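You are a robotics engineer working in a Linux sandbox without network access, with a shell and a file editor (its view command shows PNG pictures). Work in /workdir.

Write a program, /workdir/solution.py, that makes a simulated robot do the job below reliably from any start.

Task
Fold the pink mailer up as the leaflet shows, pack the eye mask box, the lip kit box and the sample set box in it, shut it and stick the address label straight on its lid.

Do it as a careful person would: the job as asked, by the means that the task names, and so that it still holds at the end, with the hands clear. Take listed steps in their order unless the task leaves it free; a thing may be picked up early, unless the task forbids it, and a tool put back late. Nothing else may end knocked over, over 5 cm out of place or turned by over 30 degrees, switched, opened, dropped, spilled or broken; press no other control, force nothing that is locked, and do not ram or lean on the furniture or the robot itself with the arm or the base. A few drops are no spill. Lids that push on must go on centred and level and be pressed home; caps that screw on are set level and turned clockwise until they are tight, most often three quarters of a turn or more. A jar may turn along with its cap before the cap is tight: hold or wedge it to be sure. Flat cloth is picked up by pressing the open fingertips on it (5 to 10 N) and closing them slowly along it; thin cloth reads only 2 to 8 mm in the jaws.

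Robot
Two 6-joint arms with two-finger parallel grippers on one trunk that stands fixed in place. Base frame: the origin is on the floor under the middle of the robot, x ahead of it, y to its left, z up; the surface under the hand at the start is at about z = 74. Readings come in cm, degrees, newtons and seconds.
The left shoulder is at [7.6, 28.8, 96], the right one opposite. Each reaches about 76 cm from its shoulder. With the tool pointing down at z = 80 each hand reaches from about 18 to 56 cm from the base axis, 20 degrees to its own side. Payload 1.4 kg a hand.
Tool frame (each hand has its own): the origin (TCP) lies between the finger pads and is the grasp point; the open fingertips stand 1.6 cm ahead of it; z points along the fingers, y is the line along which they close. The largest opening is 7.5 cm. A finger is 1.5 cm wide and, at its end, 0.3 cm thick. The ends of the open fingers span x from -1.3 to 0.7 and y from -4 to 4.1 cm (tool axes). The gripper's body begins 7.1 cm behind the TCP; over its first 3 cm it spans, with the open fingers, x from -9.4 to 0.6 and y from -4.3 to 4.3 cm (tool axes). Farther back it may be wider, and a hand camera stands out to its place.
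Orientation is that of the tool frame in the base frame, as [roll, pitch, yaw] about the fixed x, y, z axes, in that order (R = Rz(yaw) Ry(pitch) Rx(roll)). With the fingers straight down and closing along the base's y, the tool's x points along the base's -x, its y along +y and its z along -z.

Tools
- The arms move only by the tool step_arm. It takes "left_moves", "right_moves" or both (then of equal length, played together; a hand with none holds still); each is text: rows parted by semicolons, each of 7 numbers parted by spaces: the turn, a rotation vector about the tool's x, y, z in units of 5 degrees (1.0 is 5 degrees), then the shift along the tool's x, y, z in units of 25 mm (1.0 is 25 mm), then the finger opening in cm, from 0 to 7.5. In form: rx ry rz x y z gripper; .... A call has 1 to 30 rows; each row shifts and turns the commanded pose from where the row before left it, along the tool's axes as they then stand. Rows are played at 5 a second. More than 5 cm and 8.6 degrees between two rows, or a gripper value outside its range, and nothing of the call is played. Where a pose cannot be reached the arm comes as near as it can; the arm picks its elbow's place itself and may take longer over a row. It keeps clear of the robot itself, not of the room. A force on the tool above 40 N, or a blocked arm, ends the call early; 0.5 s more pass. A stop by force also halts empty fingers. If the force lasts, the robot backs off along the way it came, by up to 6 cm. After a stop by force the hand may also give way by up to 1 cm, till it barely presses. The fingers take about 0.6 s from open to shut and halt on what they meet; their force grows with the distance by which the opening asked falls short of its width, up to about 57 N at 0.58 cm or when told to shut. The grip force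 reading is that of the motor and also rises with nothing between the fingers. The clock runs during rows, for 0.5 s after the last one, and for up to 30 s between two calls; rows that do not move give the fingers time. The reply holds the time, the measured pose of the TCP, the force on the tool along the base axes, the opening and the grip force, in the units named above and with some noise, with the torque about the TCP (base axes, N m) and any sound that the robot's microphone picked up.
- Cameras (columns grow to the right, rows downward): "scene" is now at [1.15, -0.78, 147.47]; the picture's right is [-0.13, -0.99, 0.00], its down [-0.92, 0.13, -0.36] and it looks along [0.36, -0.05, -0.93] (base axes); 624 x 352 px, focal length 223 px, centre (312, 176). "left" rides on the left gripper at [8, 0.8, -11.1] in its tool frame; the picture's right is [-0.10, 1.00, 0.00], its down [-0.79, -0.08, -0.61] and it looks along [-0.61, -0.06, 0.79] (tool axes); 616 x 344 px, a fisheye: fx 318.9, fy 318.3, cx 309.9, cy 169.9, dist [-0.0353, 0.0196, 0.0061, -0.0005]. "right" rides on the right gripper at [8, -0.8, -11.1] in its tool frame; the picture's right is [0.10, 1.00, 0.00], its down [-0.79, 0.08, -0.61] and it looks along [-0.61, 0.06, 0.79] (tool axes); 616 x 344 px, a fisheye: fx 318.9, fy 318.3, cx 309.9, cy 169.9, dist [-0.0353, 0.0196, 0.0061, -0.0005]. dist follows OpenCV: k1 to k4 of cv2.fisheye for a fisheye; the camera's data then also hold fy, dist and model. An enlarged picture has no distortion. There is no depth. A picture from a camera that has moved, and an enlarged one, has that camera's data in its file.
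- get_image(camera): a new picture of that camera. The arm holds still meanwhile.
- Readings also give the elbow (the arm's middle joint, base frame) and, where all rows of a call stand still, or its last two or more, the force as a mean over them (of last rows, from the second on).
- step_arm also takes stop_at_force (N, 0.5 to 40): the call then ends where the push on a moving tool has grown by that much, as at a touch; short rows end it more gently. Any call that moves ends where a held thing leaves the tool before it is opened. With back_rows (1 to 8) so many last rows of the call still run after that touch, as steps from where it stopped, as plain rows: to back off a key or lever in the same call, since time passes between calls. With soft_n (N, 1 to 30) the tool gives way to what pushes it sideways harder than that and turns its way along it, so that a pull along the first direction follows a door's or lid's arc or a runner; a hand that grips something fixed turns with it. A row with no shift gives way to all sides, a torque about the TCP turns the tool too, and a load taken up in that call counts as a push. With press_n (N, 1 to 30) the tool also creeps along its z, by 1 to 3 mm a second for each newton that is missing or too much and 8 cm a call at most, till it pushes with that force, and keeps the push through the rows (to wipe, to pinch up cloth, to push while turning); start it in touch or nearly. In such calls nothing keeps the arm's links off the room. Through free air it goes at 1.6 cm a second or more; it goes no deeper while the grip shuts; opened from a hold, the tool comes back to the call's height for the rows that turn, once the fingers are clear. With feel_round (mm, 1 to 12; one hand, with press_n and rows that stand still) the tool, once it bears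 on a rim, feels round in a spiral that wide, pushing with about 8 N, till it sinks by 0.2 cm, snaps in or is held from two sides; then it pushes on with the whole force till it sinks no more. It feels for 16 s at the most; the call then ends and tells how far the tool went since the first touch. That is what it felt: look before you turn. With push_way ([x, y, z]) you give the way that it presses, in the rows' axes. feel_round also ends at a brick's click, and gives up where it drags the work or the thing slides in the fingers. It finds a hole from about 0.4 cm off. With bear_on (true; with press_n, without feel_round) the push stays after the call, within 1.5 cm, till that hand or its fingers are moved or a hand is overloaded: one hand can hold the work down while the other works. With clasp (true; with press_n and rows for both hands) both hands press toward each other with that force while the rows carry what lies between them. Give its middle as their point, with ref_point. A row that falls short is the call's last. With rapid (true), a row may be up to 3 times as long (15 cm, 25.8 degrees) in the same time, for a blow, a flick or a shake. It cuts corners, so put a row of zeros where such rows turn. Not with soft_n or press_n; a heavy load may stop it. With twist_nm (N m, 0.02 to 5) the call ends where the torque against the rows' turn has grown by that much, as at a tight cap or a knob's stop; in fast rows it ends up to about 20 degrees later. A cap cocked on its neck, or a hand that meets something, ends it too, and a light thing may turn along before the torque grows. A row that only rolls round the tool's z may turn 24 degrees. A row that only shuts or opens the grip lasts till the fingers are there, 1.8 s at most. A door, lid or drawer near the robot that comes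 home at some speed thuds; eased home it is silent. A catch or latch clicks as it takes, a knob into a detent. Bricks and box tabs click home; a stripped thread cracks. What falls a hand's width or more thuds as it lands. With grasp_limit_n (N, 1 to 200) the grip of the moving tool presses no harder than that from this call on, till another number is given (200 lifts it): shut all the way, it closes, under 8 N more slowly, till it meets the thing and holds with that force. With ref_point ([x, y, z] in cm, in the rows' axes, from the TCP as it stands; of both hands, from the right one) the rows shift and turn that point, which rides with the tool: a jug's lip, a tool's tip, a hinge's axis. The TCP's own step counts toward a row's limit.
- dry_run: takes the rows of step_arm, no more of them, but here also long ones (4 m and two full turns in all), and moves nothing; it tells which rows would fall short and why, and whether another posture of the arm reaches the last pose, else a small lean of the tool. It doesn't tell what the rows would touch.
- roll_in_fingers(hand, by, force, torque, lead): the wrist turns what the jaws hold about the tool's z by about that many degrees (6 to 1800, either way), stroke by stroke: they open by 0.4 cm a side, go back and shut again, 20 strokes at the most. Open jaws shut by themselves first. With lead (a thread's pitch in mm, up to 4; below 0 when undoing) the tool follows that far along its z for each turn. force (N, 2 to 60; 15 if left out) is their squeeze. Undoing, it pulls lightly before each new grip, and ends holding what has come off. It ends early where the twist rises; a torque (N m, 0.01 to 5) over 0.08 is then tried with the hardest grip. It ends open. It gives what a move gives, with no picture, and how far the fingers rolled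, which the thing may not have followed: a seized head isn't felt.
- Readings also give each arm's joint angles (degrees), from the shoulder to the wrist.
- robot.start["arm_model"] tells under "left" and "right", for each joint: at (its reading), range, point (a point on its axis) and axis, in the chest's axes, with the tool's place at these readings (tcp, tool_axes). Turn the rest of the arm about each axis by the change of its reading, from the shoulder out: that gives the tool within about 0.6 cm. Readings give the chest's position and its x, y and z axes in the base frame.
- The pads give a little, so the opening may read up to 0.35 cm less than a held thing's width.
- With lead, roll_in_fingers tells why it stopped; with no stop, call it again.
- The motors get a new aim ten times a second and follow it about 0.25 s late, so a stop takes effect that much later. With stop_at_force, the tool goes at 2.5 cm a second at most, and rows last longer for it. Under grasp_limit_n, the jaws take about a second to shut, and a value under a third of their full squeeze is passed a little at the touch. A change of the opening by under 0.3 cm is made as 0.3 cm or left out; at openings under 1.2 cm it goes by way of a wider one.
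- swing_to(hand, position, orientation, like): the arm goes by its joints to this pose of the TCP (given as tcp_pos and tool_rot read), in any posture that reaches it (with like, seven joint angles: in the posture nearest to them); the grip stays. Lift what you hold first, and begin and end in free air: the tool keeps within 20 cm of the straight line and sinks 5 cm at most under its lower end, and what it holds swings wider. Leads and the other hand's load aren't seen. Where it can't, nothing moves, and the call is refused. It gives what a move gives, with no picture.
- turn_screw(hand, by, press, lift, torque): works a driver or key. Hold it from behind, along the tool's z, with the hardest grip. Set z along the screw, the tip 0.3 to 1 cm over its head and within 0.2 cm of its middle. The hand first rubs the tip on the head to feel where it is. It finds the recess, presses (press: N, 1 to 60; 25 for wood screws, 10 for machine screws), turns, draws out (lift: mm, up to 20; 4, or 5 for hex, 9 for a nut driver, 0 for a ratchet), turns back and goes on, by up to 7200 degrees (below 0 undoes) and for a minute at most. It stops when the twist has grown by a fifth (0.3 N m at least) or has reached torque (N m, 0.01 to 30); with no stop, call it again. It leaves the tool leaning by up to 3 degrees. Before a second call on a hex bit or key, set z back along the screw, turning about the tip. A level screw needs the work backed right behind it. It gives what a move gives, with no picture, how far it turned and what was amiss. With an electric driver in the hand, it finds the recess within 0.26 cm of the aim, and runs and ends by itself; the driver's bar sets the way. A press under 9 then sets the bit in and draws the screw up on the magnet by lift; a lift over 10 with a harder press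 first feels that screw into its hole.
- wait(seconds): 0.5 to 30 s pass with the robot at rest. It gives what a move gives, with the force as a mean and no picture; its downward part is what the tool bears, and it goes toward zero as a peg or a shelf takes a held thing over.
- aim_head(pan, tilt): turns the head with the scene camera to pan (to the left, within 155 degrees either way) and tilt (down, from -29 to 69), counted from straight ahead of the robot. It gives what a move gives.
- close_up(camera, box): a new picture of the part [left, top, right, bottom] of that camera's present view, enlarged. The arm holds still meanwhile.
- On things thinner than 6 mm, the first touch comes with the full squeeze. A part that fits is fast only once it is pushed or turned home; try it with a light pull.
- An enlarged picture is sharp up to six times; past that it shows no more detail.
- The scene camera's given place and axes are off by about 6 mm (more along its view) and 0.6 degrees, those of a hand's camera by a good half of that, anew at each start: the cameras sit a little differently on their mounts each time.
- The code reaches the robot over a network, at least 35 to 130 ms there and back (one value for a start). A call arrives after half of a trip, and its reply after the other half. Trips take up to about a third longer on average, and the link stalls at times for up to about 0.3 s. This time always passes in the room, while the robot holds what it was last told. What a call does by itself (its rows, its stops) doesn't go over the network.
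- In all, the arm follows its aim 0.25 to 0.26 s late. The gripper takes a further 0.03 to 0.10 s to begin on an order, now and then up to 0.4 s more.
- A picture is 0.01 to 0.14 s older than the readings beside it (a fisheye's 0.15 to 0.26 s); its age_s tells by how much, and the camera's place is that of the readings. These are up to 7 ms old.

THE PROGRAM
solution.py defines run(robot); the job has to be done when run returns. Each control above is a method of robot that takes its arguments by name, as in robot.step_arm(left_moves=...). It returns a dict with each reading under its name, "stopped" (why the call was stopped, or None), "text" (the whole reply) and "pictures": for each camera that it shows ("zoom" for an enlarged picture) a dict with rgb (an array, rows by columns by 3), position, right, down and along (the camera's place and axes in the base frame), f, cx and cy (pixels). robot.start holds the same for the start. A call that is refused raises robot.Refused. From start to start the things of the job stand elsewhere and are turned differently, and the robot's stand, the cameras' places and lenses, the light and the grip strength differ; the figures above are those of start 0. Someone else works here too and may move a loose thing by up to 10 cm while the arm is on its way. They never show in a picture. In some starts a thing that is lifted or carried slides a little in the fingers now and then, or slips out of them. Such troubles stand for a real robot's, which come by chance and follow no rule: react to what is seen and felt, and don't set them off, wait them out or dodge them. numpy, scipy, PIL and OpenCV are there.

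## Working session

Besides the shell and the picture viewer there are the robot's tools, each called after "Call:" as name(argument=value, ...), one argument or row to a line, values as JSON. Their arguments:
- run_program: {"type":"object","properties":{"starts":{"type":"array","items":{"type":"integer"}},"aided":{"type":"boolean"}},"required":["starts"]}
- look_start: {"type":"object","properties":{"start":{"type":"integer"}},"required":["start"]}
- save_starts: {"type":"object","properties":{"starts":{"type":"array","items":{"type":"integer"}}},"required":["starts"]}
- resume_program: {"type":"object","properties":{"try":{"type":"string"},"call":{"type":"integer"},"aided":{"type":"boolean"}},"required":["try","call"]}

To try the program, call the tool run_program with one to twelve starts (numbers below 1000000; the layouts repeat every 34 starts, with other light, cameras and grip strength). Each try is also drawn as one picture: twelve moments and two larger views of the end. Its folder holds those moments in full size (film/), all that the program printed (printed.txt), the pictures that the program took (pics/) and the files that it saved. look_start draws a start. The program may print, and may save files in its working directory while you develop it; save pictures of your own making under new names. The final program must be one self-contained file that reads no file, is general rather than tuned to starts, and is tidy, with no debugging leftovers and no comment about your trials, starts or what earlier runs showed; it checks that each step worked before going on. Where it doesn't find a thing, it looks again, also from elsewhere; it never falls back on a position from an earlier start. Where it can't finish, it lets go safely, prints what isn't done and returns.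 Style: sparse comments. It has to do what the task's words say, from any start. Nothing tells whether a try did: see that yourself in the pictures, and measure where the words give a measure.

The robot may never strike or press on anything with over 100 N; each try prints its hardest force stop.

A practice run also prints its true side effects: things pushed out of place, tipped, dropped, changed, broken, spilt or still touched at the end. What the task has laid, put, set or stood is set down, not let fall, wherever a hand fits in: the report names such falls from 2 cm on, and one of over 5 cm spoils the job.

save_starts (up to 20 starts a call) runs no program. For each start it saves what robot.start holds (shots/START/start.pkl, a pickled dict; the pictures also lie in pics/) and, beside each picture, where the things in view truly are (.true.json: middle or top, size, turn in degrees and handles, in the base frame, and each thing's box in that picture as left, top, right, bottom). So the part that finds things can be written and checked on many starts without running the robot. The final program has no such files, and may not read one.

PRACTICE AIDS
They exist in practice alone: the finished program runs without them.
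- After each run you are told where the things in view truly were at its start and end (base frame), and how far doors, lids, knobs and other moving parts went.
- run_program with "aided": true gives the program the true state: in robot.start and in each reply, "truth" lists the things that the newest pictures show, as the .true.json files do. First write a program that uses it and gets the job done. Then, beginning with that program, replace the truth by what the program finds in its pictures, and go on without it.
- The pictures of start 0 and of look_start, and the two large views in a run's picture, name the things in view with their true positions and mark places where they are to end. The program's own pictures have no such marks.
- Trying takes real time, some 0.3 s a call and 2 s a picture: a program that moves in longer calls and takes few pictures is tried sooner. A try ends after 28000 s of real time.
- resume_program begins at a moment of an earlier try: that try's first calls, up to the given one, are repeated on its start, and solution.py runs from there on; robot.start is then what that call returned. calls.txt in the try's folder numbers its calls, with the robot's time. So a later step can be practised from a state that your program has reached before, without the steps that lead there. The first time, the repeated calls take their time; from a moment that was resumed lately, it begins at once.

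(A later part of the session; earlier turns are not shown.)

```bash
cd /workdir && cat src/c_view.py src/d_model.py src/f_job.py
```

```text
class View:
    """A picture with its camera's corrected pose."""

    def __init__(self, pic, rig, arm=None):
        self.pic, self.rig, self.arm = pic, rig, arm
        self.rgb = cv2.GaussianBlur(pic["rgb"].astype(np.float32), (0, 0), 0.8) + 6
        self.light = np.log(self.rgb[..., 1])
        self.red = np.log(self.rgb[..., 0]) - self.light
        self.blue = np.log(self.rgb[..., 2]) - self.light
        self.size = V(*self.rgb.shape[1::-1])
        self.given = V(*pic["position"]), np.array([pic["right"], pic["down"], pic["along"]], float)
        self.arms = np.vstack([other.outline() for other in rig.arms.values() if other is not arm])
        if arm:
            self.q, self.opening = arm.q, arm.opening
            self.mount = (self.given[0] - arm.read_p) @ arm.read_R, self.given[1] @ arm.read_R
        self.place()

    def pose(self, error):
        if not self.arm:
            eye, axes = self.given
            return eye + error[:3] @ axes, turn(error[3:]).T @ axes
        p, R = self.arm.true_pose(self.q, error)
        return p + R @ (self.mount[0] + error[12:15]), self.mount[1] @ turn(error[15:]).T @ R.T

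    def place(self, error=None, slip=np.zeros(6)):
        """Set the camera's pose from the calibration and a small slip of this one picture."""
        if error is None:
            error = self.arm.error if self.arm else self.rig.head_error
        eye, axes = self.pose(error)
        self.eye, self.axes = eye + slip[:3], axes @ turn(slip[3:]).T

    def pose_jacobian(self, error):
        eye, axes = self.pose(error)
        moved = [self.pose(error + 0.1 * e) for e in np.eye(len(error))]
        return np.array([np.r_[p - eye, rotvec(a.T @ axes)] for p, a in moved]).T / 0.1

    def px(self, points):
        d, pic = (np.asarray(points, float) - self.eye) @ self.axes.T, self.pic
        if pic.get("model") == "fisheye":
            r = np.hypot(d[..., 0], d[..., 1]) + 1e-9
            t = np.arctan2(r, d[..., 2])
            scale = t * np.polyval(np.r_[pic["dist"][::-1], 1], t * t) / r
        else:
            scale = 1 / np.maximum(d[..., 2], 1e-3)
        return d[..., :2] * scale[..., None] * (pic["f"], pic.get("fy", pic["f"])) + (pic["cx"] - 0.5, pic["cy"] - 0.5)

    def rays(self, px):
        pic = self.pic
        d = (np.asarray(px, float) + 0.5 - (pic["cx"], pic["cy"])) / (pic["f"], pic.get("fy", pic["f"]))
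        depth = np.ones(d.shape[:-1])
        if pic.get("model") == "fisheye":
            r = t = np.linalg.norm(d, axis=-1) + 1e-9
            for _ in range(6):
                t = r / np.polyval(np.r_[pic["dist"][::-1], 1], t * t)
            depth = r / np.tan(t)
        return np.concatenate([d, depth[..., None]], -1) @ self.axes

    def on_level(self, px, z):
        rays = self.rays(px)
        return self.eye + rays * ((z - self.eye[2]) / np.minimum(rays[..., 2:], -1e-6))

    def sees(self, points, border=3):
        px = self.px(points)
        ahead = (points - self.eye) @ self.axes[2] > 2
        return ahead & (px > border).all(-1) & (px < self.size - 1 - border).all(-1)

    def hidden(self, points):
        """Which of the points lie behind an arm."""
        sight, out = points - self.eye, np.zeros(points.shape[:-1], bool)
        length = np.linalg.norm(sight, axis=-1)
        for sphere in self.arms:
            centre = sphere[:3] - self.eye
            along = np.clip(sight @ centre / length, 0, length)
            out |= centre @ centre - along * (2 * sight @ centre / length - along) < sphere[3] ** 2
        return out

    def sample(self, image, px):
        px = px.astype(np.float32)
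        return cv2.remap(image, px[..., 0], px[..., 1], cv2.INTER_LINEAR, borderMode=cv2.BORDER_REPLICATE)

    def gradient(self, points, normal):
        """How the picture's coordinate along each normal grows as the point moves."""
        return np.stack([((self.px(points + 0.01 * e) - self.px(points - 0.01 * e)) * normal).sum(-1) / 0.02
                         for e in np.eye(3)], -1)


# The blank in flat coordinates: u along the floor, v towards the lid, z up from the table.
CARD = 0.3
WALL = 6.3


def _panels():
    ear = [(8.98, 6.25), (14.1, 6.25), (14.42, 6.6), (14.42, 10.4), (12.0, 11.72), (8.98, 11.98)]
    wing = [(8.18, 12.4), (9.3, 12.7), (10.4, 13.35), (11.5, 14.35), (12.5, 15.7), (13.5, 17.3),
            (13.5, 21.25), (8.18, 23.0)]
    tuck = [(7.72, 23.64), (7.72, 27.3), (7.55, 28.1), (7.1, 28.75), (6.5, 29.17), (5.7, 29.32)]

    def flip(outline, a, b=1):
        return [(a * u, b * v) for u, v in outline]

    def both(outline):
        return outline + flip(outline, -1)[::-1]

    # name: parent, point on the crease, its axis, outline
    out = {"floor": (None, (0, 0), (1, 0), both([(9.33, -5.9), (9.33, 5.9)])),
           "front": ("floor", (0, -5.9), (-1, 0),
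                     both([(9.0, -5.9), (9.0, -12.12), (1.05, -12.12), (0.85, -11.5), (0.35, -11.1)])),
           "back": ("floor", (0, 5.9), (1, 0), both([(9.0, 5.9), (9.0, 12.19)])),
           "lid": ("back", (0, 12.19), (1, 0), both([(8.18, 12.19), (8.18, 23.64)])),
           "tuck": ("lid", (0, 23.64), (1, 0), both(tuck))}
    for side, k in (("R", 1), ("L", -1)):
        for name, parent, u, outline in (
                ("outer", "floor", 9.33, [(9.33, -6.0), (15.63, -6.0), (15.63, 6.0), (9.33, 6.0)]),
                ("top", "outer" + side, 15.63, [(15.63, -5.6), (16.31, -5.6), (16.31, 5.6), (15.63, 5.6)]),
                ("inner", "top" + side, 16.31, [(16.31, -5.6), (22.42, -5.3), (22.42, 5.3), (16.31, 5.6)]),
                ("earF", "front", 8.98, flip(ear, 1, -1)), ("earB", "back", 8.98, ear), ("wing", "lid", 8.18, wing)):
            out[name + side] = (parent, (u * k, 0), (0, -k), flip(outline, k))
    return out


PANELS = _panels()
NAMES = list(PANELS)
CORNERS = np.cumsum([0] + [len(panel[3]) for panel in PANELS.values()])


def _carries():
    """carries[i, j]: the crease of panel i moves panel j."""
    out = np.eye(len(NAMES), dtype=bool)
    for j, name in enumerate(NAMES[1:], 1):
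        out[:, j] |= out[:, NAMES.index(PANELS[name][0])]
    return out


def _layout():
    ids = np.full((1000, 1000), -1, np.int8)
    for i, name in enumerate(NAMES):
        mask = np.zeros(ids.shape, np.uint8)
        cv2.fillPoly(mask, [np.round((np.array(PANELS[name][3]) + (25, 15)) * 320).astype(np.int32)], 1, shift=4)
        ids[mask > 0] = i
    return ids


CARRIES = _carries()
LAYOUT = _layout()


def panel_at(uv):
    cell = np.clip(np.round((uv + (25, 15)) * 20), 0, 999).astype(int)
    return LAYOUT[cell[..., 1], cell[..., 0]]


def _edge_samples(step=0.6):
    """Rows of: panel, u, v, outward direction, the panel across the crease or -1."""
    rows = []
    for i, name in enumerate(NAMES):
        outline = np.array(PANELS[name][3])
        for a, b in zip(outline, np.roll(outline, -1, 0)):
            count = max(1, int(np.linalg.norm(b - a) / step))
            normal = unit([(b - a)[1], (a - b)[0]])
            for t in (np.arange(count) + 0.5) / count:
                p = a + (b - a) * t
                out = normal if panel_at(p - 0.15 * normal) == i else -normal
                other = int(panel_at(p + 0.12 * out))
                joined = other >= 0 and (PANELS[NAMES[other]][0] == name or PANELS[name][0] == NAMES[other])
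                rows.append((i, *p, *out, other if joined else -1))
    return np.array(rows)


EDGES = _edge_samples()


class Mailer:
    """Pose of the mailer's floor and the angles of its creases."""

    def __init__(self, R, t, angles=None):
        self.R, self.t = R, np.array(t, float)
        self.angles = {**dict.fromkeys(NAMES[1:], 0.0), **(angles or {})}
        frames = {"floor": (self.R, self.t)}
        self.pivots, self.axes = np.zeros((2, len(NAMES), 3))
        for i, name in enumerate(NAMES[1:], 1):
            parent, point, axis, _ = PANELS[name]
            pivot, Q = V(*point, CARD / 2), turn(V(*axis, 0) * self.angles[name])
            R, t = frames[parent]
            frames[name] = R @ Q, t + R @ (pivot - Q @ pivot)
            self.pivots[i], self.axes[i] = R @ pivot + t, R @ V(*axis, 0)
        self.Rs, self.ts = (np.array(part) for part in zip(*frames.values()))

    @classmethod
    def lying(cls, x, y, yaw, angles=None):
        return cls(rz(yaw), V(x, y, TABLE), angles)

    def __call__(self, u, v, z=0.0):
        return self.t + self.R @ V(u, v, z)

    def __getitem__(self, crease):
        return self.angles[crease]

    def local(self, points):
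        return (np.asarray(points) - self.t) @ self.R

    @property
    def yaw(self):
        return bearing(self.R[:, 0])

    @property
    def centre(self):
        """The middle of the back wall's crease, about which the blank balances."""
        return self(0, 5.9)

    def frame(self, panel):
        return self.Rs[NAMES.index(panel)]

    def bent(self, **angles):
        return Mailer(self.R, self.t, {**self.angles, **angles})

    def placed(self, centre, R):
        return Mailer(R, centre - 5.9 * R[:, 1], self.angles)

    def towards(self, other, share):
        """That share of the way to the other's pose and angles."""
        moved = self.placed(self.centre + share * (other.centre - self.centre), turn(share * rotvec(other.R @ self.R.T)) @ self.R)
        return moved.bent(**{name: a + share * (other[name] - a) for name, a in self.angles.items()})

    def rim(self):
        k = EDGES[::3, 0].astype(int)
        return np.einsum("nij,nj->ni", self.Rs[k, :, :2], EDGES[::3, 1:3]) + self.ts[k]

    def outlines(self):
        """The corners of all panels, panel after panel."""
        return np.vstack([np.array(PANELS[name][3]) @ R.T[:2] + t + CARD / 2 * R[:, 2] for name, R, t in zip(NAMES, self.Rs, self.ts)])

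    def on(self, panel, u, v, z=CARD / 2):
        i = NAMES.index(panel)
        return self.Rs[i] @ V(u, v, z) + self.ts[i]

    def blocks(self, *panels):
        out = []
        for name in panels or NAMES:
            outline = np.array(PANELS[name][3])
            low, high = outline.min(0), outline.max(0)
            out.append(Block(self.on(name, *(low + high) / 2), self.frame(name), V(*(high - low) / 2, CARD / 2)))
        return out

    def first_hit(self, eye, points, skip=None):
        """Along the rays from the eye through the points: the nearest panel and its range (1 at the point)."""
        start = np.einsum("kji,kj->ki", self.Rs, eye - self.ts)
        way = (points - eye) @ self.Rs
        reach = (CARD / 2 - start[:, None, 2]) / np.where(np.abs(way[..., 2]) < 1e-6, 1e-6, way[..., 2])
        hit = panel_at(start[:, None, :2] + reach[..., None] * way[..., :2]) == np.arange(len(NAMES))[:, None]
        if skip is not None:
            hit[skip, np.arange(len(points))] = False
        reach = np.where(hit & (reach > 0), reach, np.inf)
        best = reach.min(0)
        return np.where(np.isfinite(best), reach.argmin(0), -1), best


class Job:
    """The robot and what it knows of the things on the table."""

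    def __init__(self, robot):
        self.rig = Rig(robot)
        self.rig.obstacles = self.obstacles
        self.left, self.right = self.rig.left, self.rig.right
        self.m = self.table = self.label = None
        self.wall, self.leaflet, self.cartons = [], [], {}
        self.shift, self.left_y = np.zeros(2), 0.0

    def fixtures(self):
        return self.wall + self.leaflet + (self.label.blocks if self.label else [])

    def things(self):
        return self.fixtures() + [carton.block for carton in self.cartons.values()]

    def obstacles(self):
        return self.things() + (self.m.blocks() if self.m else [])

    def arm(self, side):
        """The arm on that side of the mailer; +1 is its right."""
        return self.right if side > 0 else self.left

    def place(self, x, y, yaw):
        """The mailer at a working place, shifted clear of the things around."""
        return Mailer.lying(*(self.shift + (x, y)), yaw, self.m.angles)

    def park(self, *arms):
        self.rig.move({arm: [arm.rest] for arm in arms})

    def spread_arms(self):
        self.rig.move({arm: [at(V(4, 58 * arm.side, 98), ori(95 * arm.side)).freely()] for arm in (self.left, self.right)})

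    def views(self, centre, half):
        """Ever new views of a place: enlarged, past the spread arms, with the head turned, and from the hands."""
        rig = self.rig
        yield rig.scene_view(centre, half)
        self.spread_arms()
        yield rig.scene_view(centre, half)
        for pan in (25, -25, 0):
            rig.call("aim_head", pan=pan, tilt=62)
            yield rig.scene_view()
        arm = self.left if centre[1] > 0 else self.right
        for offset in ((0, 0), (-8, 12), (-8, -12)):
            spot = V(min(centre[0], 42), centre[1], TABLE + 26) + (*offset, 0)
            pose = at(spot, ori(bearing(spot - arm.points[0]), 20))
            if arm.rate([pose], self.obstacles()) > 2:
                rig.go(arm, pose.freely(), pose)
                yield rig.hand_view(arm)

    def find(self, name, finder, centre, half, enough=0.6):
        for view in self.views(centre, half):
            thing, score = finder(view)
            print("   find", name, round(score, 2))  #D
            if score > enough:
                return thing
        raise Failed(f"the {name} was not found")

    def look(self, free=None, arm=None, shift=1.0, spin=3.0, lift=0.0, half=32):
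        """Fit the mailer and its free creases {name: spread} to new pictures; returns how far it has strayed."""
        known, middle = self.m, self.m.rim().mean(0)
        views = [self.rig.scene_view(middle, half)] + ([self.rig.hand_view(arm)] if arm else [])
        fit = fit_creases(views, known, shift, spin, free or {}, lift)
        if fit.share < 0.45:
            views[0] = self.rig.scene_view(middle, 45)
            other = fit_creases(views, Silhouette(views[0], known).best_place(known), 1.5, 4.0, free or {}, lift)
            fit = other if other.count > 1.25 * fit.count else fit
        self.m = fit.mailer
        seen(self, views, fit, known, free)  #D
        return np.linalg.norm(self.m.centre - known.centre) + abs(wrap(self.m.yaw - known.yaw)) / 6


def map_room(job, view):
    job.table = table = find_table(view)
    job.wall = [Block(table.centre + V(table.half[0] + 5, 0, 30), np.eye(3), V(5, 100, 40))]
    leaflet, share = find_leaflet(view, table)
    if share > 0.5:
        foot = Block(leaflet.centre - 13.3 * Z + 2 * unit(leaflet.R[:, 1] * (1, 1, 0)), rz(bearing(leaflet.R[:, 0])), V(21, 9.7, 0.5))
        job.leaflet = [leaflet, foot]


def calibration_views(job, arm):
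    """Pictures of the flat blank from several postures of the arm."""
    m, views = job.m, []
    spots = sorted((m(u, v) for u, v in ((0, 0), (0, 6), (0, 12), (0, 18), (10, 0), (-10, 0))),
                   key=lambda p: np.linalg.norm(p[:2] - (45, 0)))
    for heading, tilt, roll, height in ((15, 10, 0, 15), (75, 12, 0, 10), (45, 30, 55, 9)):
        R = ori(-arm.side * heading, tilt, -arm.side * roll)
        sight = R @ unit(V(-7.4, 0, 12.7))
        poses = (at(p + sight * height / sight[2], R, 7.5) for p in spots)
        pose = next((pose for pose in poses if arm.rate([pose], job.things(), arm.other.aim) > 0.5), None)
        if pose:
            job.rig.go(arm, pose.freely(), pose)
            views.append(job.rig.hand_view(arm))
    job.park(arm)
    return views


def recast(job, view):
    """Correct the places that were found before the scene camera was calibrated."""
    things = [job.label, *job.cartons.values()]
    pixels = [view.px(thing.centre) for thing in things]
    view.place()
    job.label, *cartons = (thing._replace(centre=view.on_level(px, thing.centre[2])) for thing, px in zip(things, pixels))
    job.cartons = {carton.name: carton for carton in cartons}
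    map_room(job, view)


def survey(job):
    """Find everything on the table and calibrate the arms and the cameras against the flat blank."""
    rig = job.rig
    job.spread_arms()
    rig.call("aim_head", pan=0, tilt=62)
    whole = rig.scene_view()
    map_room(job, whole)
    job.label = job.find("address label", find_label, V(38, 42, TABLE + Label.HEIGHT), 34)
    for name in Carton.KINDS:
        locate_carton(job, name)
    job.m = job.find("mailer", find_blank, V(40, 5, TABLE), 60)
    for _ in range(3):
        job.look(shift=1.5, spin=4.0, half=42)
        views = [rig.scene_view(), rig.scene_view(job.m(0, 7), 42)]
        priors = {None: (np.zeros(6), np.diag(rig.HEAD_SPREAD ** -2.0))}
        for arm in (job.right, job.left):
            own = calibration_views(job, arm)
            priors[arm] = calibrate_camera(arm, own)
            views += own
        # All pictures must show the blank at one place.
        if job.look(half=42) < 0.6:
            fit = fit_mailer(views, job.m, priors=priors)
            print("   calibrated", round(fit.share, 2), len(views), job.left.error[:6], job.right.error[:6])  #D
            if fit.share > 0.4:
                job.m = fit.mailer
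                recast(job, whole)
                return
        rig.head_error, job.left.error, job.right.error = np.zeros(6), *np.zeros((2, len(Arm.SPREAD)))
        job.spread_arms()
    raise Failed("the cameras do not agree on the mailer's place")
```

```bash
cd /workdir && cat src/h_walls.py src/i_sides.py
```

```text
def ear_pose(m, angle, lean, grip=0, radius=2.4, height=2.9, slope=None, finger=0):
    """Fingers pointing at the back right ear's crease along the slope, their tips where it would be at that angle."""
    R, (c, s) = m.bent(earBR=angle if slope is None else slope).frame("earBR"), cs(lean)
    point = m.bent(earBR=angle).on("earBR", 8.98 + radius, 5.9 + height)
    return at(point, tool(R @ V(-c, -s, 0), R[:, 2]), grip, finger)


def scoop_pose(m, lean, angle, radius, slope=82):
    return ear_pose(m, angle, lean, 4, radius, slope=slope, finger=-1)


def handle_pose(m, angle, wall, grip=0):
    return ear_pose(m.bent(back=wall), angle, 34, grip, height=3.6)


def side_tool(m, side, tilt, lean):
    """Fingers closing across a side wall, pointing inward by the tilt and towards the lid by the lean."""
    (c, s), (cl, sl) = cs(tilt), cs(lean)
    return tool(m.R @ V(-side * s * cl, sl, -c * cl), m.R @ V(-c, 0, side * s))


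def front_pose(m, angle, grip, off=0.0):
    """The left hand's pinch of the front wall from above."""
    m = m.bent(front=angle)
    R, (c, s) = m.frame("front"), cs(32)
    return at(m.on("front", -4.5, -9.7, CARD / 2 + off), tool(R @ V(s, c, 0), R[:, 2]), grip)


def choose_places(job):
    """Shift the working places so that the blank and the left hand stay clear of the feeder, leaflet and wall."""
    blocks, blank = job.fixtures(), job.m

    def blank_room(shift):
        job.shift = shift
        rims = np.vstack([job.place(36, 1, -113).rim(), job.place(39, 1, -96).bent(back=60).rim()])
        return min(distance(blocks, rims).min(), 2.5) + shift @ (0.5, 0.15)

    def hand_room(y):
        m = Mailer.lying(39, y, -88, blank.angles).bent(back=88)
        return 0.1 * y + sum(min(*[job.left.clearance(job.left.joints_for(pose)[0], blocks, 0) for pose in way], 2.0)
                             for way in (flap_approach(m, -1), back_ear_way(m, -1)[:6]))

    job.shift = max((V(x, y) for x in (0, -1, -2) for y in range(0, -9, -1)), key=blank_room)
    job.left_y = max(range(-4, -17, -2), key=hand_room)
    print("   places", job.shift, job.left_y)  #D


def drag_places(m, goal):
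    return [m.towards(goal, share) for share in np.linspace(0, 1, 2 + int(apart(m, goal) / 3))]


def plan_scoop(job, goal):
    """The right hand's lean and the left hand's hold for taking the blank to the goal by its ear, or None."""
    m, things, arm = job.m, job.things(), job.right
    places = drag_places(m, goal)
    room = [distance(things, place.rim()).min() for place in places]
    if min(room) < min(1.0, room[0], room[-1]) - 0.3 or not on_table(job, m(16, 8.8), 1):
        return None
    for lean in (0, -8, 8, -15):
        poses = [scoop_pose(m, lean, *p) for p in ((0, 7), (56, 5.4), (3, 7, 48), (42, 2.4, 45))]
        way = [poses[0].moved(6 * Z), *poses, *[ear_pose(place, 45, lean) for place in places]]
        if arm.rate(way, things, floor=1.0) < 1.0:
            continue
        joints = [arm.joints_for(pose)[0] for pose in poses]
        for point in (m(u, v, CARD) for u, v in ((-4, 5), (-7, 5), (-4, 8.8), (-11, 3))):
            for tilt, swing in ((12, 8), (12, -30), (20, 0), (3, 0)):
                hold = at(point, ori(bearing(point - job.left.points[0]) + swing, tilt), 7)
                if all(job.left.rate([hold, hold.moved(8 * Z)], things, q, 1.5) > 1.5 for q in joints):
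                    return lean, hold
    return None


def shove_blank(job):
    m, goal = job.m, job.place(36, -2, -100)
    edges = ((19, 5.5, Y), (19, -5.5, -Y), (22.4, 3, X), (22.4, -3, X), (7.7, 26, X), (13.5, 19.3, X), (3.5, 29.3, Y),
             (4, -12.1, -Y), (10, -11.9, -Y), (14.4, -8.5, X), (14.4, 8.5, X))
    contacts = [(m(k * u, v), m.R @ (normal * (k, 1, 1))) for u, v, normal in edges for k in (-1, 1)]
    place = shove(job, m, goal, contacts, m.rim(), 14.5, job.things())
    if not place:
        raise Failed("the blank cannot be brought within reach")
    job.m = m.placed(place.centre, place.R)
    job.look(shift=2, spin=8, half=42)


def scoop(job, lean, hold):
    """Lift the back right ear off the table and pinch it, while the left hand holds the blank; False if that missed."""
    rig, arm, left, planned = job.rig, job.right, job.left, job.m
    over = scoop_pose(planned, lean, 0, 7)
    rig.go(left, hold.moved(8 * Z).freely(), hold.moved(3 * Z))
    rig.go(arm, over.moved(6 * Z).freely(), over.moved(3 * Z), over.moved(3 * Z))
    if job.look(dict(earBR=2 + planned["earBR"] / 2), arm) > 2.5:
        return False
    m, hold = job.m, hold.carried(planned, job.m)
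    inward = -m.R[:, 0]

    def tip(*place):
        return scoop_pose(m, lean, *place)

    rig.move({left: [hold.moved(Z), hold, hold.pushing(-16 * Z)], arm: [tip(0, 7).moved(1.3 * Z)]}, speed=0.7)
    if m["earBR"] < 14:
        down, edge = tip(-0.5, 6.44), tip(-0.5, 5.44)
        rig.go(arm, down, down.pushing(-4 * Z), edge.pushing(-3 * Z), edge.pushing(6 * inward - 2.5 * Z), speed=0.7)
        rig.go(arm, *[tip(a, 5.44).pushing(6 * (cs(a / 2)[0] * inward - cs(a / 2)[1] * Z)) for a in range(4, 57, 4)])
        peek(job, arm, "lifted")  #D
        rig.go(arm, tip(45, 6.2), tip(25, 8, 65), speed=2)
    rig.go(arm, tip(3, 7, 48), speed=2)
    rig.go(arm, tip(4, 4.5, 48), tip(15, 3.2, 48), tip(42, 2.4, 45), speed=1)
    rig.go(arm, *[ear_pose(m, 45, lean, grip, finger=-1) for grip in (3, 2, 1)], *[ear_pose(m, 45, lean)] * 3)
    rig.go(left, hold.moved(Z), hold.moved(8 * Z), left.rest)
    job.m = m.bent(earBR=42)
    print("   scooped", lean, arm.opening)  #D
    return arm.opening > PINCHED


def release(job, *arms, opening=3.0, back=8.0):
    """Open the fingers where they are and draw them back."""
    poses = {arm: arm.pose.opened(max(opening, arm.opening)) for arm in arms}
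    job.rig.move({arm: [pose] * 3 + [pose.back(back)] for arm, pose in poses.items()}, grasp_limit_n=200)


def fetch_blank(job):
    """Bring the flat blank to the working place; ends with its back right ear in the right hand."""
    rig, arm, goal = job.rig, job.right, job.place(36, 1, -113).bent(earBR=42)
    job.park(job.left, arm)
    job.look(half=42)
    for _ in range(5):
        for _ in range(12):
            plan = plan_scoop(job, goal)
            if plan:
                break
            shove_blank(job)
        if plan and scoop(job, *plan):
            lean = plan[0]
            rig.go(arm, *[ear_pose(m.bent(back=6), 45, lean) for m in drag_places(job.m, goal)], ear_pose(goal, 42, lean), speed=2)
            job.m = goal
            if arm.opening > PINCHED and job.look() < 3:
                m = job.m
                rig.go(arm, *[ear_pose(m, 42, lean, 1.5)] * 2, handle_pose(m, 42, 0, 1.5), *[handle_pose(m, 42, 0)] * 4)
                if arm.opening > PINCHED:
                    return
        release(job, arm, back=4)
        job.park(job.left, arm)
        job.m = job.m.bent(earBR=min(job.m["earBR"], 12))
        job.look(dict(earBR=8), half=42)
    raise Failed("the blank could not be picked up")


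def crease_back_wall(job):
    """Fold the back wall well over by its ear and keep it there, so that it will stand by itself."""
    rig, arm = job.rig, job.right
    first, last = job.m, job.place(38, 0, -80)

    def sweep(wall):
        m = first.towards(last, np.clip((wall - 20) / 70, 0, 1))
        return handle_pose(m, np.interp(wall, (0, 60, 90, 115), (42, 22, 10, 0)), wall)

    rig.go(arm, *map(sweep, range(10, 141, 10)), sweep(145))
    see(job, "over")  #D
    rig.call("wait", seconds=25)
    rig.go(arm, *map(sweep, range(140, 79, -10)))
    job.m = last.bent(back=80, earBR=14)
    print("   creased", arm.opening)  #D
    if arm.opening < PINCHED:
        raise Failed("the ear slipped from the fingers")


def raise_front_wall(job):
    """Lean the back wall back till the floor tips up, take the front wall and set the floor down again."""
    rig, left, right = job.rig, job.left, job.right
    first, last = job.m, job.place(39, 1, -102)
    rig.go(right, *[handle_pose(first.towards(last, t), 14 + 10 * t, 80 - 40 * t) for t in np.linspace(0, 1, 6)], speed=2, spin=4)
    job.m = last.placed(last.centre, turn(-26 * last.R[:, 0]) @ last.R).bent(back=66, earBR=24)
    job.look(dict(back=6, lid=3, front=2, wingR=8), lift=1.2)
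    tipped = job.m
    wide = front_pose(tipped, 30, 7, -1.5)
    rig.go(left, wide.back(6).moved(6 * Z).freely(), wide.back(6), wide, speed=2)
    rig.go(left, *[front_pose(tipped, 30, *p) for p in ((5, -1), (3, -0.5), (1, 0), (0, 0), (0, 0), (0, 0))])
    print("   front", left.opening)  #D
    if left.opening < PINCHED:
        raise Failed("the front wall was missed")
    flat, shares = job.place(39, 1, -96), np.linspace(0, 1, 8)
    rig.move({left: [front_pose(tipped.towards(flat, t), 30 + 62 * t, 0) for t in shares],
              right: [handle_pose(last.towards(flat, t), 24, 40 + 50 * t, 1.5) for t in shares]}, together=True)
    job.m = flat.bent(front=88, back=75, earBR=15)
    release(job, right, back=6)
    job.park(right)
    see(job, "lowered")  #D
    rig.go(left, left.goal.pushing(-6 * Z), speed=1)
    rig.go(left, left.pose.opened(0), *[left.pose.opened(1.5)] * 3)
    job.m = job.m.bent(front=68)
    job.look(dict(front=8, back=8, lid=1, earBR=10, wingR=8))
    m = job.m = job.m.bent(front=90)
    rig.go(left, front_pose(m, 85, 1.5), *[front_pose(m, 91, 0)] * 4, front_pose(m, 91, 0).pushing(-3 * Z))
    print("   front again", left.opening)  #D
    if left.opening < PINCHED:
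        raise Failed("the front wall slipped from the fingers")


def back_ear_way(m, side):
    """Poses in which a fingertip pushes a back ear right round; low down where the wall is loose, or it would open."""
    name, loose, outward = "earB" + "LR"[side > 0], m["back"] < 82, side * m.R[:, 0]
    m = m.bent(back=63) if loose else m
    way = [at(m.bent(**{name: a}).on(name, side * 12.4, 7.5 if loose else 8.3, -0.35),
              side_tool(m, side, 45, np.interp(a, (0, 130), (18 * (side < 0), 42))), 0) for a in (-20, *range(0, 166 if loose else 196, 15))]
    return [way[0].moved(5 * outward + 5 * Z).freely(), way[0].moved(3 * outward), *way]


def front_ear_way(m, side):
    def tip(angle):
        c, s = cs(angle)
        height, tilt, lean = (3.8, 20, np.interp(angle, (0, 120), (10, 0))) if side > 0 else (4.6, 35, 16)
        return at(m(side * (9 + 3.6 * c + 0.4 * s), -5.9 + 3.6 * s - 0.6 * c, height), side_tool(m, side, tilt, lean), 0)

    return [tip(-30).moved(8 * Z).freely(), tip(-30).moved(3 * Z), *map(tip, range(-30, 181, 15))]


def push_ear(job, side, way, seconds):
    rig, arm = job.rig, job.arm(side)
    rig.go(arm, *way[:3])
    rig.go(arm, *way[3:], speed=2)
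    see(job, "ear", (4 * side, 0, 3), 20)  #D
    rig.call("wait", seconds=seconds)
    rig.go(arm, *way[:6:-1], way[7].moved(5 * side * job.m.R[:, 0] + 7 * Z))


def fold_ears(job, side, enough=80):
    back, front = "earB" + "LR"[side > 0], "earF" + "LR"[side > 0]
    for seconds in (1, 12, 20):
        if min(job.m[back], job.m[front]) >= enough:
            return
        if job.m[back] < enough:
            loose = job.m["back"] < 82
            push_ear(job, side, back_ear_way(job.m, side), seconds + 9 * loose)
            job.m = job.m.bent(back=61 if loose else job.m["back"], **{back: 82})
        if job.m[front] < enough:
            push_ear(job, side, front_ear_way(job.m, side), seconds)
            job.m = job.m.bent(**{front: 88})
        job.park(job.arm(side))
        job.look({"front": 2, "back": 5, "lid": 1, "wingR": 5, back: 12, front: 12}, half=28)
    if min(job.m[back], job.m[front]) < enough - 8:
        raise Failed("an ear does not stay folded")


def pull_back_wall(job):
    """Pinch the back right ear from above and pull its wall upright; it falls back less far than before."""
    rig, arm, m = job.rig, job.right, job.m

    def ear(wall, grip, angle=90):
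        return at(m.bent(back=wall, earBR=angle).on("earBR", 12.18, 9.1), side_tool(m, 1, 0, 35 + 0.4 * (wall - 90)), grip)

    wide = ear(m["back"], 5, m["earBR"])
    rig.go(arm, wide.back(8).freely(), wide)
    rig.go(arm, ear(m["back"], 2), *[ear(m["back"], 0)] * 4, grasp_limit_n=200)
    print("   back ear", arm.opening)  #D
    if arm.opening > PINCHED:
        rig.go(arm, *[ear(wall, 0) for wall in (*np.linspace(m["back"], 94, 5), 94)])
        see(job, "pulled", (4, 0, 3), 20)  #D
        rig.go(arm, *[ear(84, 0)] * 2)
        job.m = m.bent(back=76)
    release(job, arm, back=7)
    job.look(dict(front=2, back=5, earBR=8, earFR=6))


def clamp_ears(job):
    """Pinch both right ears lightly, drag the back one down till its wall is upright and grip; False if it is not."""
    rig, arm, m = job.rig, job.right, job.m

    def both(drag, grip, outward=0.0):
        return at(m(8.9 + outward, 1.2 - 0.3 * drag, 2.5 - drag), side_tool(m, 1, 0, 36), grip)

    wide = both(0, 6, 2.5 * max(cs(m["earBR"])[0], 0))
    rig.go(arm, wide.back(9).freely(), wide)
    rig.go(arm, both(0, 3.5), both(0, 1.5), *[both(0, 0)] * 5, grasp_limit_n=4)
    print("   both ears", arm.opening)  #D
    drag = 0.5
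    for _ in range(10):
        short = 87 - job.m["back"]
        if abs(short) < 2.5 or drag > 2.6:
            break
        drag += np.sign(short) * np.clip(abs(short) / 16, 0.25, 0.6)
        rig.go(arm, *[both(drag, 0)] * 2, speed=0.5)
        job.look(dict(back=5, lid=0.5), shift=0.3, spin=1)
    rig.go(arm, *[arm.goal] * 5, grasp_limit_n=200)
    print("   clamped", arm.opening, drag)  #D
    return arm.opening > PINCHED and 83 < job.m["back"] < 90


def clamp_walls(job):
    """With the left hand on the front wall, get both walls upright in one pinch of the right hand."""
    for _ in range(4):
        fold_ears(job, 1, 66)
        if job.m["back"] < 72:
            pull_back_wall(job)
        if job.m["back"] > 69:
            if clamp_ears(job):
                release(job, job.left, opening=2)
                job.park(job.left)
                job.m = job.m.bent(front=89, earBR=88, earFR=88)
                job.look(dict(front=2, back=4, lid=1))
                return
            release(job, job.right, back=9)
            job.m = job.m.bent(back=min(job.m["back"], 75))
            job.look(dict(front=2, back=6, earBR=8, earFR=6))
    raise Failed("the back wall could not be set upright")


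def carry_box(job, arm, x, y, yaw, free=None, press=5):
    """Carry the mailer by the pinch that the arm has on it, and press it on the table."""
    m, pose = job.m, arm.pose.opened(0)
    goal = Mailer.lying(x, y, yaw, m.angles)
    there = pose.carried(m, goal)
    job.rig.go(arm, pose.moved(1.5 * Z), there.moved(1.5 * Z), there.pushing(-press * Z), speed=1.5)
    job.m = goal
    job.look(free or dict(front=2, back=4, lid=1))


def flap_pose(m, side, u, z, grip, tilt, lean):
    """The inner fingertip at that place in the middle of a side flap."""
    return at(m(side * u, -0.3, z), side_tool(m, side, tilt, lean), grip, side)


def flap_approach(m, side):
    under = flap_pose(m, side, 19.5, 1.8, 0, 52, 10)
    return [under.moved(4.3 * side * m.R[:, 0] + height * Z) for height in (8, 1.5)] + [under]


def side_pose(m, side, grip, tilt=0, height=1.5):
    """A pinch of the folded side wall from above."""
    return at(m(side * 8.95, -0.3, height), side_tool(m, side, tilt, 25), grip)


def roll_side(job, side):
    """Roll a side flap over the ears and squeeze it till its tabs click into the floor."""
    rig, m, arm, end = job.rig, job.m, job.arm(side), "LR"[side > 0]
    holder, hold = arm.other, arm.other.goal
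    above, *under = flap_approach(m, side)

    def poses(*places):
        return [flap_pose(m, side, *place) for place in places]

    rig.move({holder: [hold.moved(4 * Z)], arm: [above.freely()]}, speed=1.5)
    rig.go(arm, *under)
    rig.move({holder: [hold], arm: poses((18.5, 4.5, 0, 52, 12))}, speed=1.0, together=True)
    see(job, "under")  #D
    over = poses((16.5, 8, 0, 52, 14), (13.5, 10.2, 1, 52, 16), (10.2, 11, 4, 52, 18), (7.8, 10.4, 6.5, 54, 20),
                 (6.5, 8.8, 7, 56, 20), (6.5, 7.2, 6.6, 58, 20), (6.9, 6, 6, 60, 20))
    rig.go(arm, *over[:-1], over[-1].pushing(-5 * Z), speed=1.5)
    peek(job, arm, "pressed")  #D
    clicks = rig.clicks
    for pose in poses((5.6, 5.2, 6, 40, 22), (5, 3.8, 5.6, 20, 24), (5.6, 2.4, 4.4, 5, 25), (6.6, 1.7, 3.2, 0, 25), (7.9, 1.6, 1.6, 0, 25)):
        rig.go(arm, pose, speed=1.0, spin=5)
    peek(job, arm, "low")  #D
    job.m = m.bent(**{"outer" + end: 90, "top" + end: 85, "inner" + end: 95})
    aside = at(hold.p + hold.R @ TIP, turn(-5 * side * m.R[:, 1]) @ hold.R, 0, push=hold.push)
    for _ in range(4):
        rig.go(arm, *[side_pose(m, side, 0)] * 3, grasp_limit_n=200)
        rig.move({arm: [side_pose(m, side, 0, -11).pushing(-9 * Z)], holder: [aside]}, spin=3, together=True)
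        peek(job, arm, "tilt")  #D
        rig.go(arm, side_pose(m, side, 1.5, -11), side_pose(m, side, 2.2, -11))
        rig.move({arm: [side_pose(m, side, 2.2)], holder: [hold]}, together=True)
        peek(job, arm, "open")  #D
        if rig.clicks > clicks:
            return
    raise Failed("a side wall did not click home")


def left_side(job):
    carry_box(job, job.right, 39, job.left_y, -88)
    fold_ears(job, -1)
    roll_side(job, -1)


def right_side(job):
    rig, m = job.rig, job.m
    rig.go(job.left, side_pose(m, -1, 3, height=2.5), *[side_pose(m, -1, 0, height=2.5)] * 3, speed=2)
    print("   left wall", job.left.opening)  #D
    if not DOUBLE < job.left.opening < 1.4:
        raise Failed("the left wall was missed")
    release(job, job.right, back=9)
    job.park(job.right)
    job.look(dict(front=2, back=4, lid=1))
    carry_box(job, job.left, 39, 3, -92, dict(front=2, back=4, lid=1, earBR=8, earFR=8))
    fold_ears(job, 1)
    roll_side(job, 1)
    release(job, job.left, job.right, back=9)
    job.park(job.left, job.right)
    job.look(dict(front=1, back=4, lid=2, wingL=4, wingR=6, tuck=2))
```

```bash
cd /workdir && cat src/j_lid.py src/k_label.py
```

```text
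WING_PINCH = {1: (5.0, 2.6, 12), -1: (6.8, 3.6, 30)}


def lid_pose(m, side, height, depth, lean, grip, off=0.0):
    """Fingers in the lid's plane, coming from that side and leaning towards its crease."""
    R, (c, s) = m.frame("lid"), cs(lean)
    point = m.on("lid", side * (8.18 - depth), 12.19 + height, CARD / 2 + off)
    return at(point, tool(R @ V(-side * c, -s, 0), side * R[:, 2]), grip)


def wing_pinch(m, side, grip=0):
    return lid_pose(m, side, *WING_PINCH[side], grip, 0.35)


def wing_way(m, side):
    """Poses in which one finger pushes a wing right round, while the other passes behind the lid."""
    pinch, name = wing_pinch(m, side, 1.8), "wing" + "LR"[side > 0]

    def tip(angle, grip=7.5, radius=3.8):
        bent = m.bent(**{name: angle})
        push = np.interp(angle, (-20, 20, 120, 155), (0, 2, 2, 0)) * bent.frame(name)[:, 2]
        return at(bent.on(name, side * (8.18 + radius), 12.69 + WING_PINCH[side][0], -0.3), pinch.R, grip, side, push)

    return [tip(-40).back(5).freely(), *map(tip, range(-40, 141, 20)), tip(155, 7.5, 4.0), tip(160, 2.4, 3.8), pinch]


def tuck_pose(m, lid, tuck, grip=None):
    """The left hand astride the tuck flap's crease, one fingertip on the lid and one on the flap."""
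    m, (c, s) = m.bent(lid=lid, tuck=tuck), cs(20)
    a, b = m.on("lid", -3, 19.64, 0), m.on("tuck", -3, 27.64, 0)
    R = tool(c * np.cross(m.R[:, 0], unit(b - a)) + s * m.R[:, 0], a - b)
    return at(a, R, grip or np.linalg.norm(b - a), 1)


def hold_lid(job):
    rig, arm = job.rig, job.right
    for _ in range(3):
        wide = lid_pose(job.m, 1, 7, 2.6, 30, 5, -0.3)
        rig.go(arm, wide.back(11).freely(), wide.back(7))
        if job.look(dict(back=1, lid=3, wingL=4, wingR=6, tuck=2)) > 2.5:
            continue
        rig.go(arm, lid_pose(job.m, 1, 7, 2.6, 30, 5, -0.3), lid_pose(job.m, 1, 7, 2.6, 30, 2.5))
        if rig.grip(arm, 0) > PINCHED:
            return
        release(job, arm, opening=5, back=11)
    raise Failed("the lid was missed")


def fold_wing(job, side):
    """Fold a wing of the lid and pinch it flat, while the other hand holds the lid."""
    rig, arm, name = job.rig, job.arm(side), "wing" + "LR"[side > 0]
    rig.go(arm.other, arm.other.goal.pushing(-6 * Z))
    for _ in range(3):
        way = wing_way(job.m, side)
        rig.go(arm, *way[:2])
        rig.go(arm, *way[2:], speed=1.5)
        rig.grip(arm, 0, 30)
        print("   wing", side, arm.opening)  #D
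        peek(job, arm, "pinched")  #D
        if arm.opening > DOUBLE:
            job.m = job.m.bent(**{name: 170})
            return
        release(job, arm, opening=4, back=8)
        job.m = job.m.bent(**{name: 40})
        job.look({"lid": 3, name: 20})
    raise Failed("a wing of the lid could not be folded")


def fold_wings(job):
    """Crease both wings; ends with the right one pinched against the lid."""
    def room(m):
        least = min(job.arm(side).rate(wing_way(m, side)[:3], job.fixtures()) for side in (-1, 1))
        return min(least, 2.5) - apart(m, job.m) / 10

    hold_lid(job)
    places = [Mailer.lying(x, y, yaw, job.m.angles) for x in (36, 37.5, 39) for y in (0, 2, 4) for yaw in (-91, -87, -83)]
    place = max([job.m, *places], key=room)
    print("   plan wings", place.t[:2], round(place.yaw), round(room(place), 1))  #D
    if place is not job.m:
        carry_box(job, job.right, *place.t[:2], place.yaw, dict(lid=3), 0)
    fold_wing(job, -1)
    release(job, job.right, opening=4, back=10)
    fold_wing(job, 1)
    job.rig.call("wait", seconds=2)
    release(job, job.left, opening=4, back=9)
    job.m = job.m.bent(wingL=103)


def lower_lid(job):
    """Fold the tuck flap with the left hand and lower the lid by its wing till the flap is behind the front wall."""
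    rig, left, right = job.rig, job.left, job.right
    job.look(dict(lid=5, tuck=2 + job.m["tuck"] / 8, wingL=8), half=24)
    lid = job.m["lid"] + 2
    m, (along, behind, _) = job.m.bent(lid=lid), job.m.R.T
    astride, hold = tuck_pose(m, lid, 118), right.goal.pushing(-behind - 2 * Z)

    def tip(angle, force=2.4, grip=7.5):
        bent = m.bent(tuck=angle)
        return at(bent.on("tuck", -3, 23.64 + np.interp(angle, (50, 114), (4.8, 4.0)), -0.1),
                  turn(along * np.interp(angle, (0, 90), (-25, 0))) @ astride.R, grip, -1, force * bent.frame("tuck")[:, 2])

    def lowered(angle):
        hinge = m.on("lid", 0, 12.19)
        return hold.carried(Block(hinge, np.eye(3), None), Block(hinge, turn(along * (angle - lid)), None))

    rig.go(left, tip(-30, 0).back(5).freely(), tip(-30, 0))
    rig.go(left, tip(-10, 0), *map(tip, range(0, 46, 15)), speed=1)
    rig.move({left: [*map(tip, range(60, 106, 15)), tip(114, 2.4, astride.grip + 0.6)], right: [hold]}, speed=1)
    rig.go(left, astride.pushing(1.5 * behind), speed=1)
    peek(job, left, "astride")  #D
    rig.move({left: [tuck_pose(m, angle, 118).pushing(1.5 * behind) for angle in (56, 61, 66, 68)],
              right: [lowered(angle) for angle in (57, 63, 69, 73)]}, speed=0.5, spin=3, together=True)
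    peek(job, left, "low")  #D
    job.m = m.bent(lid=69, tuck=100)
    rig.go(left, left.goal.back(3), left.goal.back(6), left.rest, speed=1.5)
    peek(job, right, "in")  #D
    job.look(dict(lid=4), half=24)
    if shows_front_rim(job):
        return True
    rig.go(right, *[lowered(angle) for angle in (66, 59, lid)], speed=1, spin=4)
    job.m = job.m.bent(lid=lid - 2, tuck=64)
    return False


def shows_front_rim(job):
    """Whether the cut top edge of the front wall is in sight, so that the tuck flap does not lie over it."""
    m = job.m
    view = job.rig.scene_view(m(0, -3, 6), 20)
    rim = np.array([[m(u, v - 5.9, 6.37) for u in np.r_[-6:-1.9:0.25, 2:6.1:0.25]] for v in np.linspace(-0.6, 0.6, 9)])
    share = view.sample(Silhouette(view, m).dashes, view.px(rim)).mean(1).max()
    print("   rim", NCALL[0], round(share, 2), brief(truth(job.rig.reply)))  #D
    return share > 0.3


def lid_press(m, angle, force=0.0):
    """The left hand with one fingertip on the lid by its crease and the other nearer its front."""
    m, (c, s) = m.bent(lid=angle), cs(30)
    a, b, inward = m.on("lid", -4, 13.6, 0), m.on("lid", -2.3, 20.2, 0), m.frame("lid")[:, 2]
    R = tool(c * inward + s * np.cross(inward, unit(a - b)), a - b)
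    return at(a, R, np.linalg.norm(a - b), 1, force * unit(inward - Z))


def lid_is_shut(job):
    """Whether the right hand's camera shows no card above the walls."""
    rig, m = job.rig, job.m
    pose = looking_at(m(0, -2, 7), side_tool(m, 1, 55, 0), 28)
    rig.go(job.right, pose.freely(), pose)
    view = rig.hand_view(job.right)
    m = fit_mailer([view], m, 0.5, 1.5).mailer
    above = np.array([[m(u, v, 8.2) for u in np.arange(-7.5, -2, 0.5)] for v in (-4.5, -4, -3.5)])
    share = (view.sample(view.red, view.px(above)) > 0.25).mean()
    print("   lid", NCALL[0], round(share, 2), brief(truth(job.rig.reply)))  #D
    job.park(job.right)
    return share < 0.6


def tuck_in(job):
    """Lower the lid with its wings and tuck flap inside the walls, and press it shut."""
    rig, left, right, first = job.rig, job.left, job.right, job.m
    m = Mailer.lying(42, 7, -76, first.angles)
    rig.go(right, *[wing_pinch(first.towards(m, t), 1).moved(0.8 * Z) for t in (0, 0.5, 1)],
           *[wing_pinch(m.bent(lid=a), 1) for a in (0, 10, 20, 30, 40, 52)], speed=1.5, spin=5)
    job.m = m.bent(lid=49)
    if not any(lower_lid(job) for _ in range(3)):
        raise Failed("the tuck flap did not go in")
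    m, hold = job.m, lid_press(job.m, 66)
    rig.go(left, hold.back(6).freely(), hold.back(1), lid_press(m, 66, 8), speed=1)
    peek(job, left, "held")  #D
    loose = right.goal.moved(-0.6 * right.goal.R[:, 1]).opened(1.9)
    rig.go(right, *[loose] * 3, loose.back(5), speed=0.8)
    peek(job, left, "free")  #D
    job.park(right)
    for seconds in (3, 20):
        rig.go(left, *[lid_press(m, angle, 8) for angle in range(int(job.m["lid"]) + 3, 97, 3)], speed=0.7, spin=3)
        peek(job, left, "pressed")  #D
        rig.call("wait", seconds=seconds)
        rig.go(left, lid_press(m, 90).back(1.5), lid_press(m, 90).back(7), left.rest, speed=2)
        job.m = m.bent(lid=90, tuck=90, wingL=100, wingR=100)
        job.look(shift=2, spin=6, half=24)
        if lid_is_shut(job) and shows_front_rim(job):
            return
        m = job.m = job.m.bent(lid=68)
        rig.go(left, lid_press(m, 68).back(6).freely(), lid_press(m, 68), speed=1)
    raise Failed("the lid did not stay shut")


def label_pose(label, lean, sense):
    """A pinch of the label's near end; the sense tells which finger is uppermost."""
    c, s = cs(lean)
    return at(label(0, Label.PINCH), tool(label.R @ V(s, c, 0), sense * label.R[:, 2]), 0)


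def peel_way(label, slope, lean, sense):
    """Poses that bring one finger under the label's end, turn that up to the slope, pinch it and peel it off."""
    held = label.raised(slope, -2.2)
    pinch, wide = label_pose(held, lean, sense), np.interp(slope, (40, 70), (4, 6.5))

    def under(share, grip, gap=0.0):
        edge = label.raised(share * slope, -2.2)(0, -4.75)
        return at(edge + held.R @ V(0, 1.25, -gap), pinch.R, grip, -sense)

    near = under(0, wide, 0.9)
    return [near.back(5).moved(3 * Z), near.back(2.5), near, under(0, wide), under(0.5, wide), under(0.9, 2), pinch,
            *[pinch.moved(label.R @ V(0, 0.15 * up, up)) for up in (2, 5, 9)]]


def label_place(m):
    return Label(m(2.0, 0.1, 6.55), m.R)


def lay_way(goal, pinch, held):
    """Poses that lay the held label on its place, far end first."""
    def hand(chord, slope):
        R, pinched = goal.R @ rx(-slope), goal.raised(chord, 4.75)(0, Label.PINCH + 0.004 * abs(slope - chord))
        return pinch.carried(held, Label(pinched - Label.PINCH * R[:, 1], R))

    hover = hand(38, 38).moved(2 * Z)
    return [hover.moved(4 * Z), hover, hand(42, 38), hand(32, 38), hand(22, 38), hand(13, 36), hand(7, 35)]


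def clasp_pose(m, side, off=0.0):
    return at(m(side * (9.5 + off), 0, 3.2), side_tool(m, side, 28, 28), 0, push=-3 * side * (off == 0) * m.R[:, 0])


def plan_label(job):
    """The pinch (slope, lean, sense) and the place of the mailer that leave the left hand most room."""
    arm, label, fixtures = job.left, job.label, job.fixtures()
    places = [Mailer.lying(x, y, yaw, job.m.angles) for yaw in (-70, -85, -100, -115, -130) for x, y in ((42, -2), (47, 0))]
    places = [job.m] + [m for m in places if arm.rate([clasp_pose(m, -1, 3).moved(7 * Z), clasp_pose(m, -1)], fixtures) > 2]

    def room(way, blocks):
        least = arm.rate(way, blocks, floor=0.2)
        return min(least, 2.0) if least > 0.2 else -np.inf

    def peeling(slope, lean, sense):
        return room(peel_way(label, slope, lean, sense), job.obstacles()) - abs(slope - 40) / 25

    def laying(m, lean, sense):
        way = lay_way(label_place(m), label_pose(label, lean, sense), label)
        way = [way[0], way[-1], way[-1].moved(-2.5 * m.R[:, 1])]
        return room(way, fixtures + m.blocks("lid")) - (m is not job.m) * (0.4 + apart(m, job.m) / 30)

    best = (-np.inf,)
    for lean, sense in [(sense * lean, sense) for lean in (0, 12, -12, 24, -24, 36, 48, 60, 70) for sense in (1, -1)]:
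        score, slope = max((peeling(slope, lean, sense), slope) for slope in (15, 28, 40, 50, 60, 68))
        score -= (lean / 60) ** 2
        if score + 2 > best[0]:
            more, k = max((laying(m, lean, sense), k) for k, m in enumerate(places))
            best = max(best, (score + more, (slope, lean, sense), k))
    if best[0] == -np.inf:
        raise Failed("the label is out of reach")
    print("   plan", round(best[0], 1), best[1], places[best[2]].t[:2], round(places[best[2]].yaw))  #D
    return best[1], places[best[2]]


def shift_box(job, goal):
    """Slide the shut mailer to the goal between the fingertips of both hands."""
    def both(way, **options):
        job.rig.move({job.arm(side): way(side) for side in (-1, 1)}, **options)

    m = job.m
    both(lambda k: [clasp_pose(m, k, 3).moved(7 * Z).freely(), clasp_pose(m, k, 2), clasp_pose(m, k)], speed=2)
    both(lambda k: [clasp_pose(place, k) for place in drag_places(m, goal)], speed=1.5, together=True)
    job.m = goal
    both(lambda k: [clasp_pose(goal, k, 2), clasp_pose(goal, k, 3).moved(7 * Z), job.arm(k).rest])
    job.look(shift=2, spin=6, half=24)


def take_label(job):
    """Peel the label off its feeder and bring it over the lid: the left hand's pinch and where the label lies in it."""
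    rig, arm = job.rig, job.left
    job.label = job.find("address label", find_label, job.label.centre, 30, 0.72)
    for _ in range(4):
        grasp, place = plan_label(job)
        if place is not job.m:
            shift_box(job, place)
        planned = label = job.label
        for k in range(2):
            pose = peel_way(label, *grasp)[k]
            rig.go(arm, *[pose.freely()][k:], pose, pose)
            view = rig.hand_view(arm)
            label, share = fit_label(view, label, 0.5)
            lseen(job, view, label, share)  #D
            if share < 0.4:
                break
        if share >= 0.4 and apart(label, planned, 8) < 3:
            way = peel_way(label, *grasp)
            rig.go(arm, *way[1:6], speed=0.8)
            peek(job, arm, "under")  #D
            rig.go(arm, *[way[6]] * 5, grasp_limit_n=20)
            carried = arm.pose.opened(0), label.raised(grasp[0], -2.2)
            rig.go(arm, *way[7:], speed=1)
            peek(job, arm, "peeled")  #D
            job.look(half=24)
            above, hover = lay_way(label_place(job.m), *carried)[:2]
            rig.go(arm, above.freely(), above, hover, hover, speed=2)
            carried = label_in_hand(job, *carried)
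            if carried:
                return carried
        job.park(job.right)
        rig.go(arm, arm.goal.back(3).moved(4 * Z), arm.rest.opened(arm.grip))
        job.label = job.find("address label", find_label, job.label.centre, 30, 0.72)
    raise Failed("the label could not be taken")


def label_in_hand(job, pinch, held):
    """The left hand's pose and the label as the right hand's camera shows it there, or None. Its free end droops a little."""
    rig, m, now = job.rig, job.m, job.left.pose.opened(0)
    Q = now.R @ pinch.R.T
    expected = Label(now.p + Q @ (held.centre - pinch.p), Q @ held.R).raised(4, Label.PINCH)
    for R in (ori(75, 15, -60), ori(75, 15, -30), ori(100, 30, -30)):
        pose = looking_at(expected.centre, R, 24)
        if job.right.rate([pose], job.obstacles(), job.left.aim) < 1:
            continue
        rig.go(job.right, pose.freely(), pose, pose)
        view = rig.hand_view(job.right)
        box = fit_mailer([view], m, 0.5, 1.5).mailer
        label, share = fit_label(view, expected.carried(m, box), 0.2, 3)
        lseen(job, view, label, share, expected.carried(m, box)); print("   box", (box.t - m.t) @ m.R, box.yaw - m.yaw)  #D
        if share > 0.45:
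            return now, label.carried(box, m).raised(-4, Label.PINCH)
    return None


def stick_label(job):
    rig, left, right = job.rig, job.left, job.right
    carried = take_label(job)
    goal = label_place(job.m)
    rig.go(left, *[lay_way(goal, *carried)[1]] * 2, speed=1)
    carried = label_in_hand(job, *carried) or carried
    rig.go(left, *lay_way(goal, *carried)[1:], speed=0.7)

    def dab(y):
        pose = at(goal(0.8, y), ori(job.m.yaw + 178, 32), 0)
        return [pose.moved(1.2 * Z), *[pose.pushing(-7 * Z)] * 2, pose.moved(1.2 * Z)]

    over, press = dab(1)[:2]
    rig.go(right, over.moved(5 * Z + 3 * goal.R[:, 0]).freely(), over, press, speed=1.5)
    see(job, "laid", (0, 0, 7), 16)  #D
    rig.grip(left, 1.2)
    rig.go(left, left.goal.moved(-2.5 * goal.R[:, 1]), speed=0.6)
    rig.go(left, left.goal.moved(goal.R @ V(-1, -1.5, 1.5)), left.goal.moved(goal.R @ V(-8, -3, 6)), left.rest)
    rig.go(right, over, *[pose for y in (2.1, 3.2, 4.2, 0, -1.1, -2.2, -3.2, -4.2) for pose in dab(y)], over.moved(6 * Z), right.rest)
    job.look(dict(lid=4), half=24)
    goal = label_place(job.m)
    view = rig.scene_view(goal.centre, 16)
    label, share = fit_label(view, goal)
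    lseen(job, view, label, share, goal)  #D
    if share < 0.5 or abs(wrap(bearing(label.R[:, 0]) - job.m.yaw)) > 8:
        raise Failed("the label does not lie straight on the lid")
```

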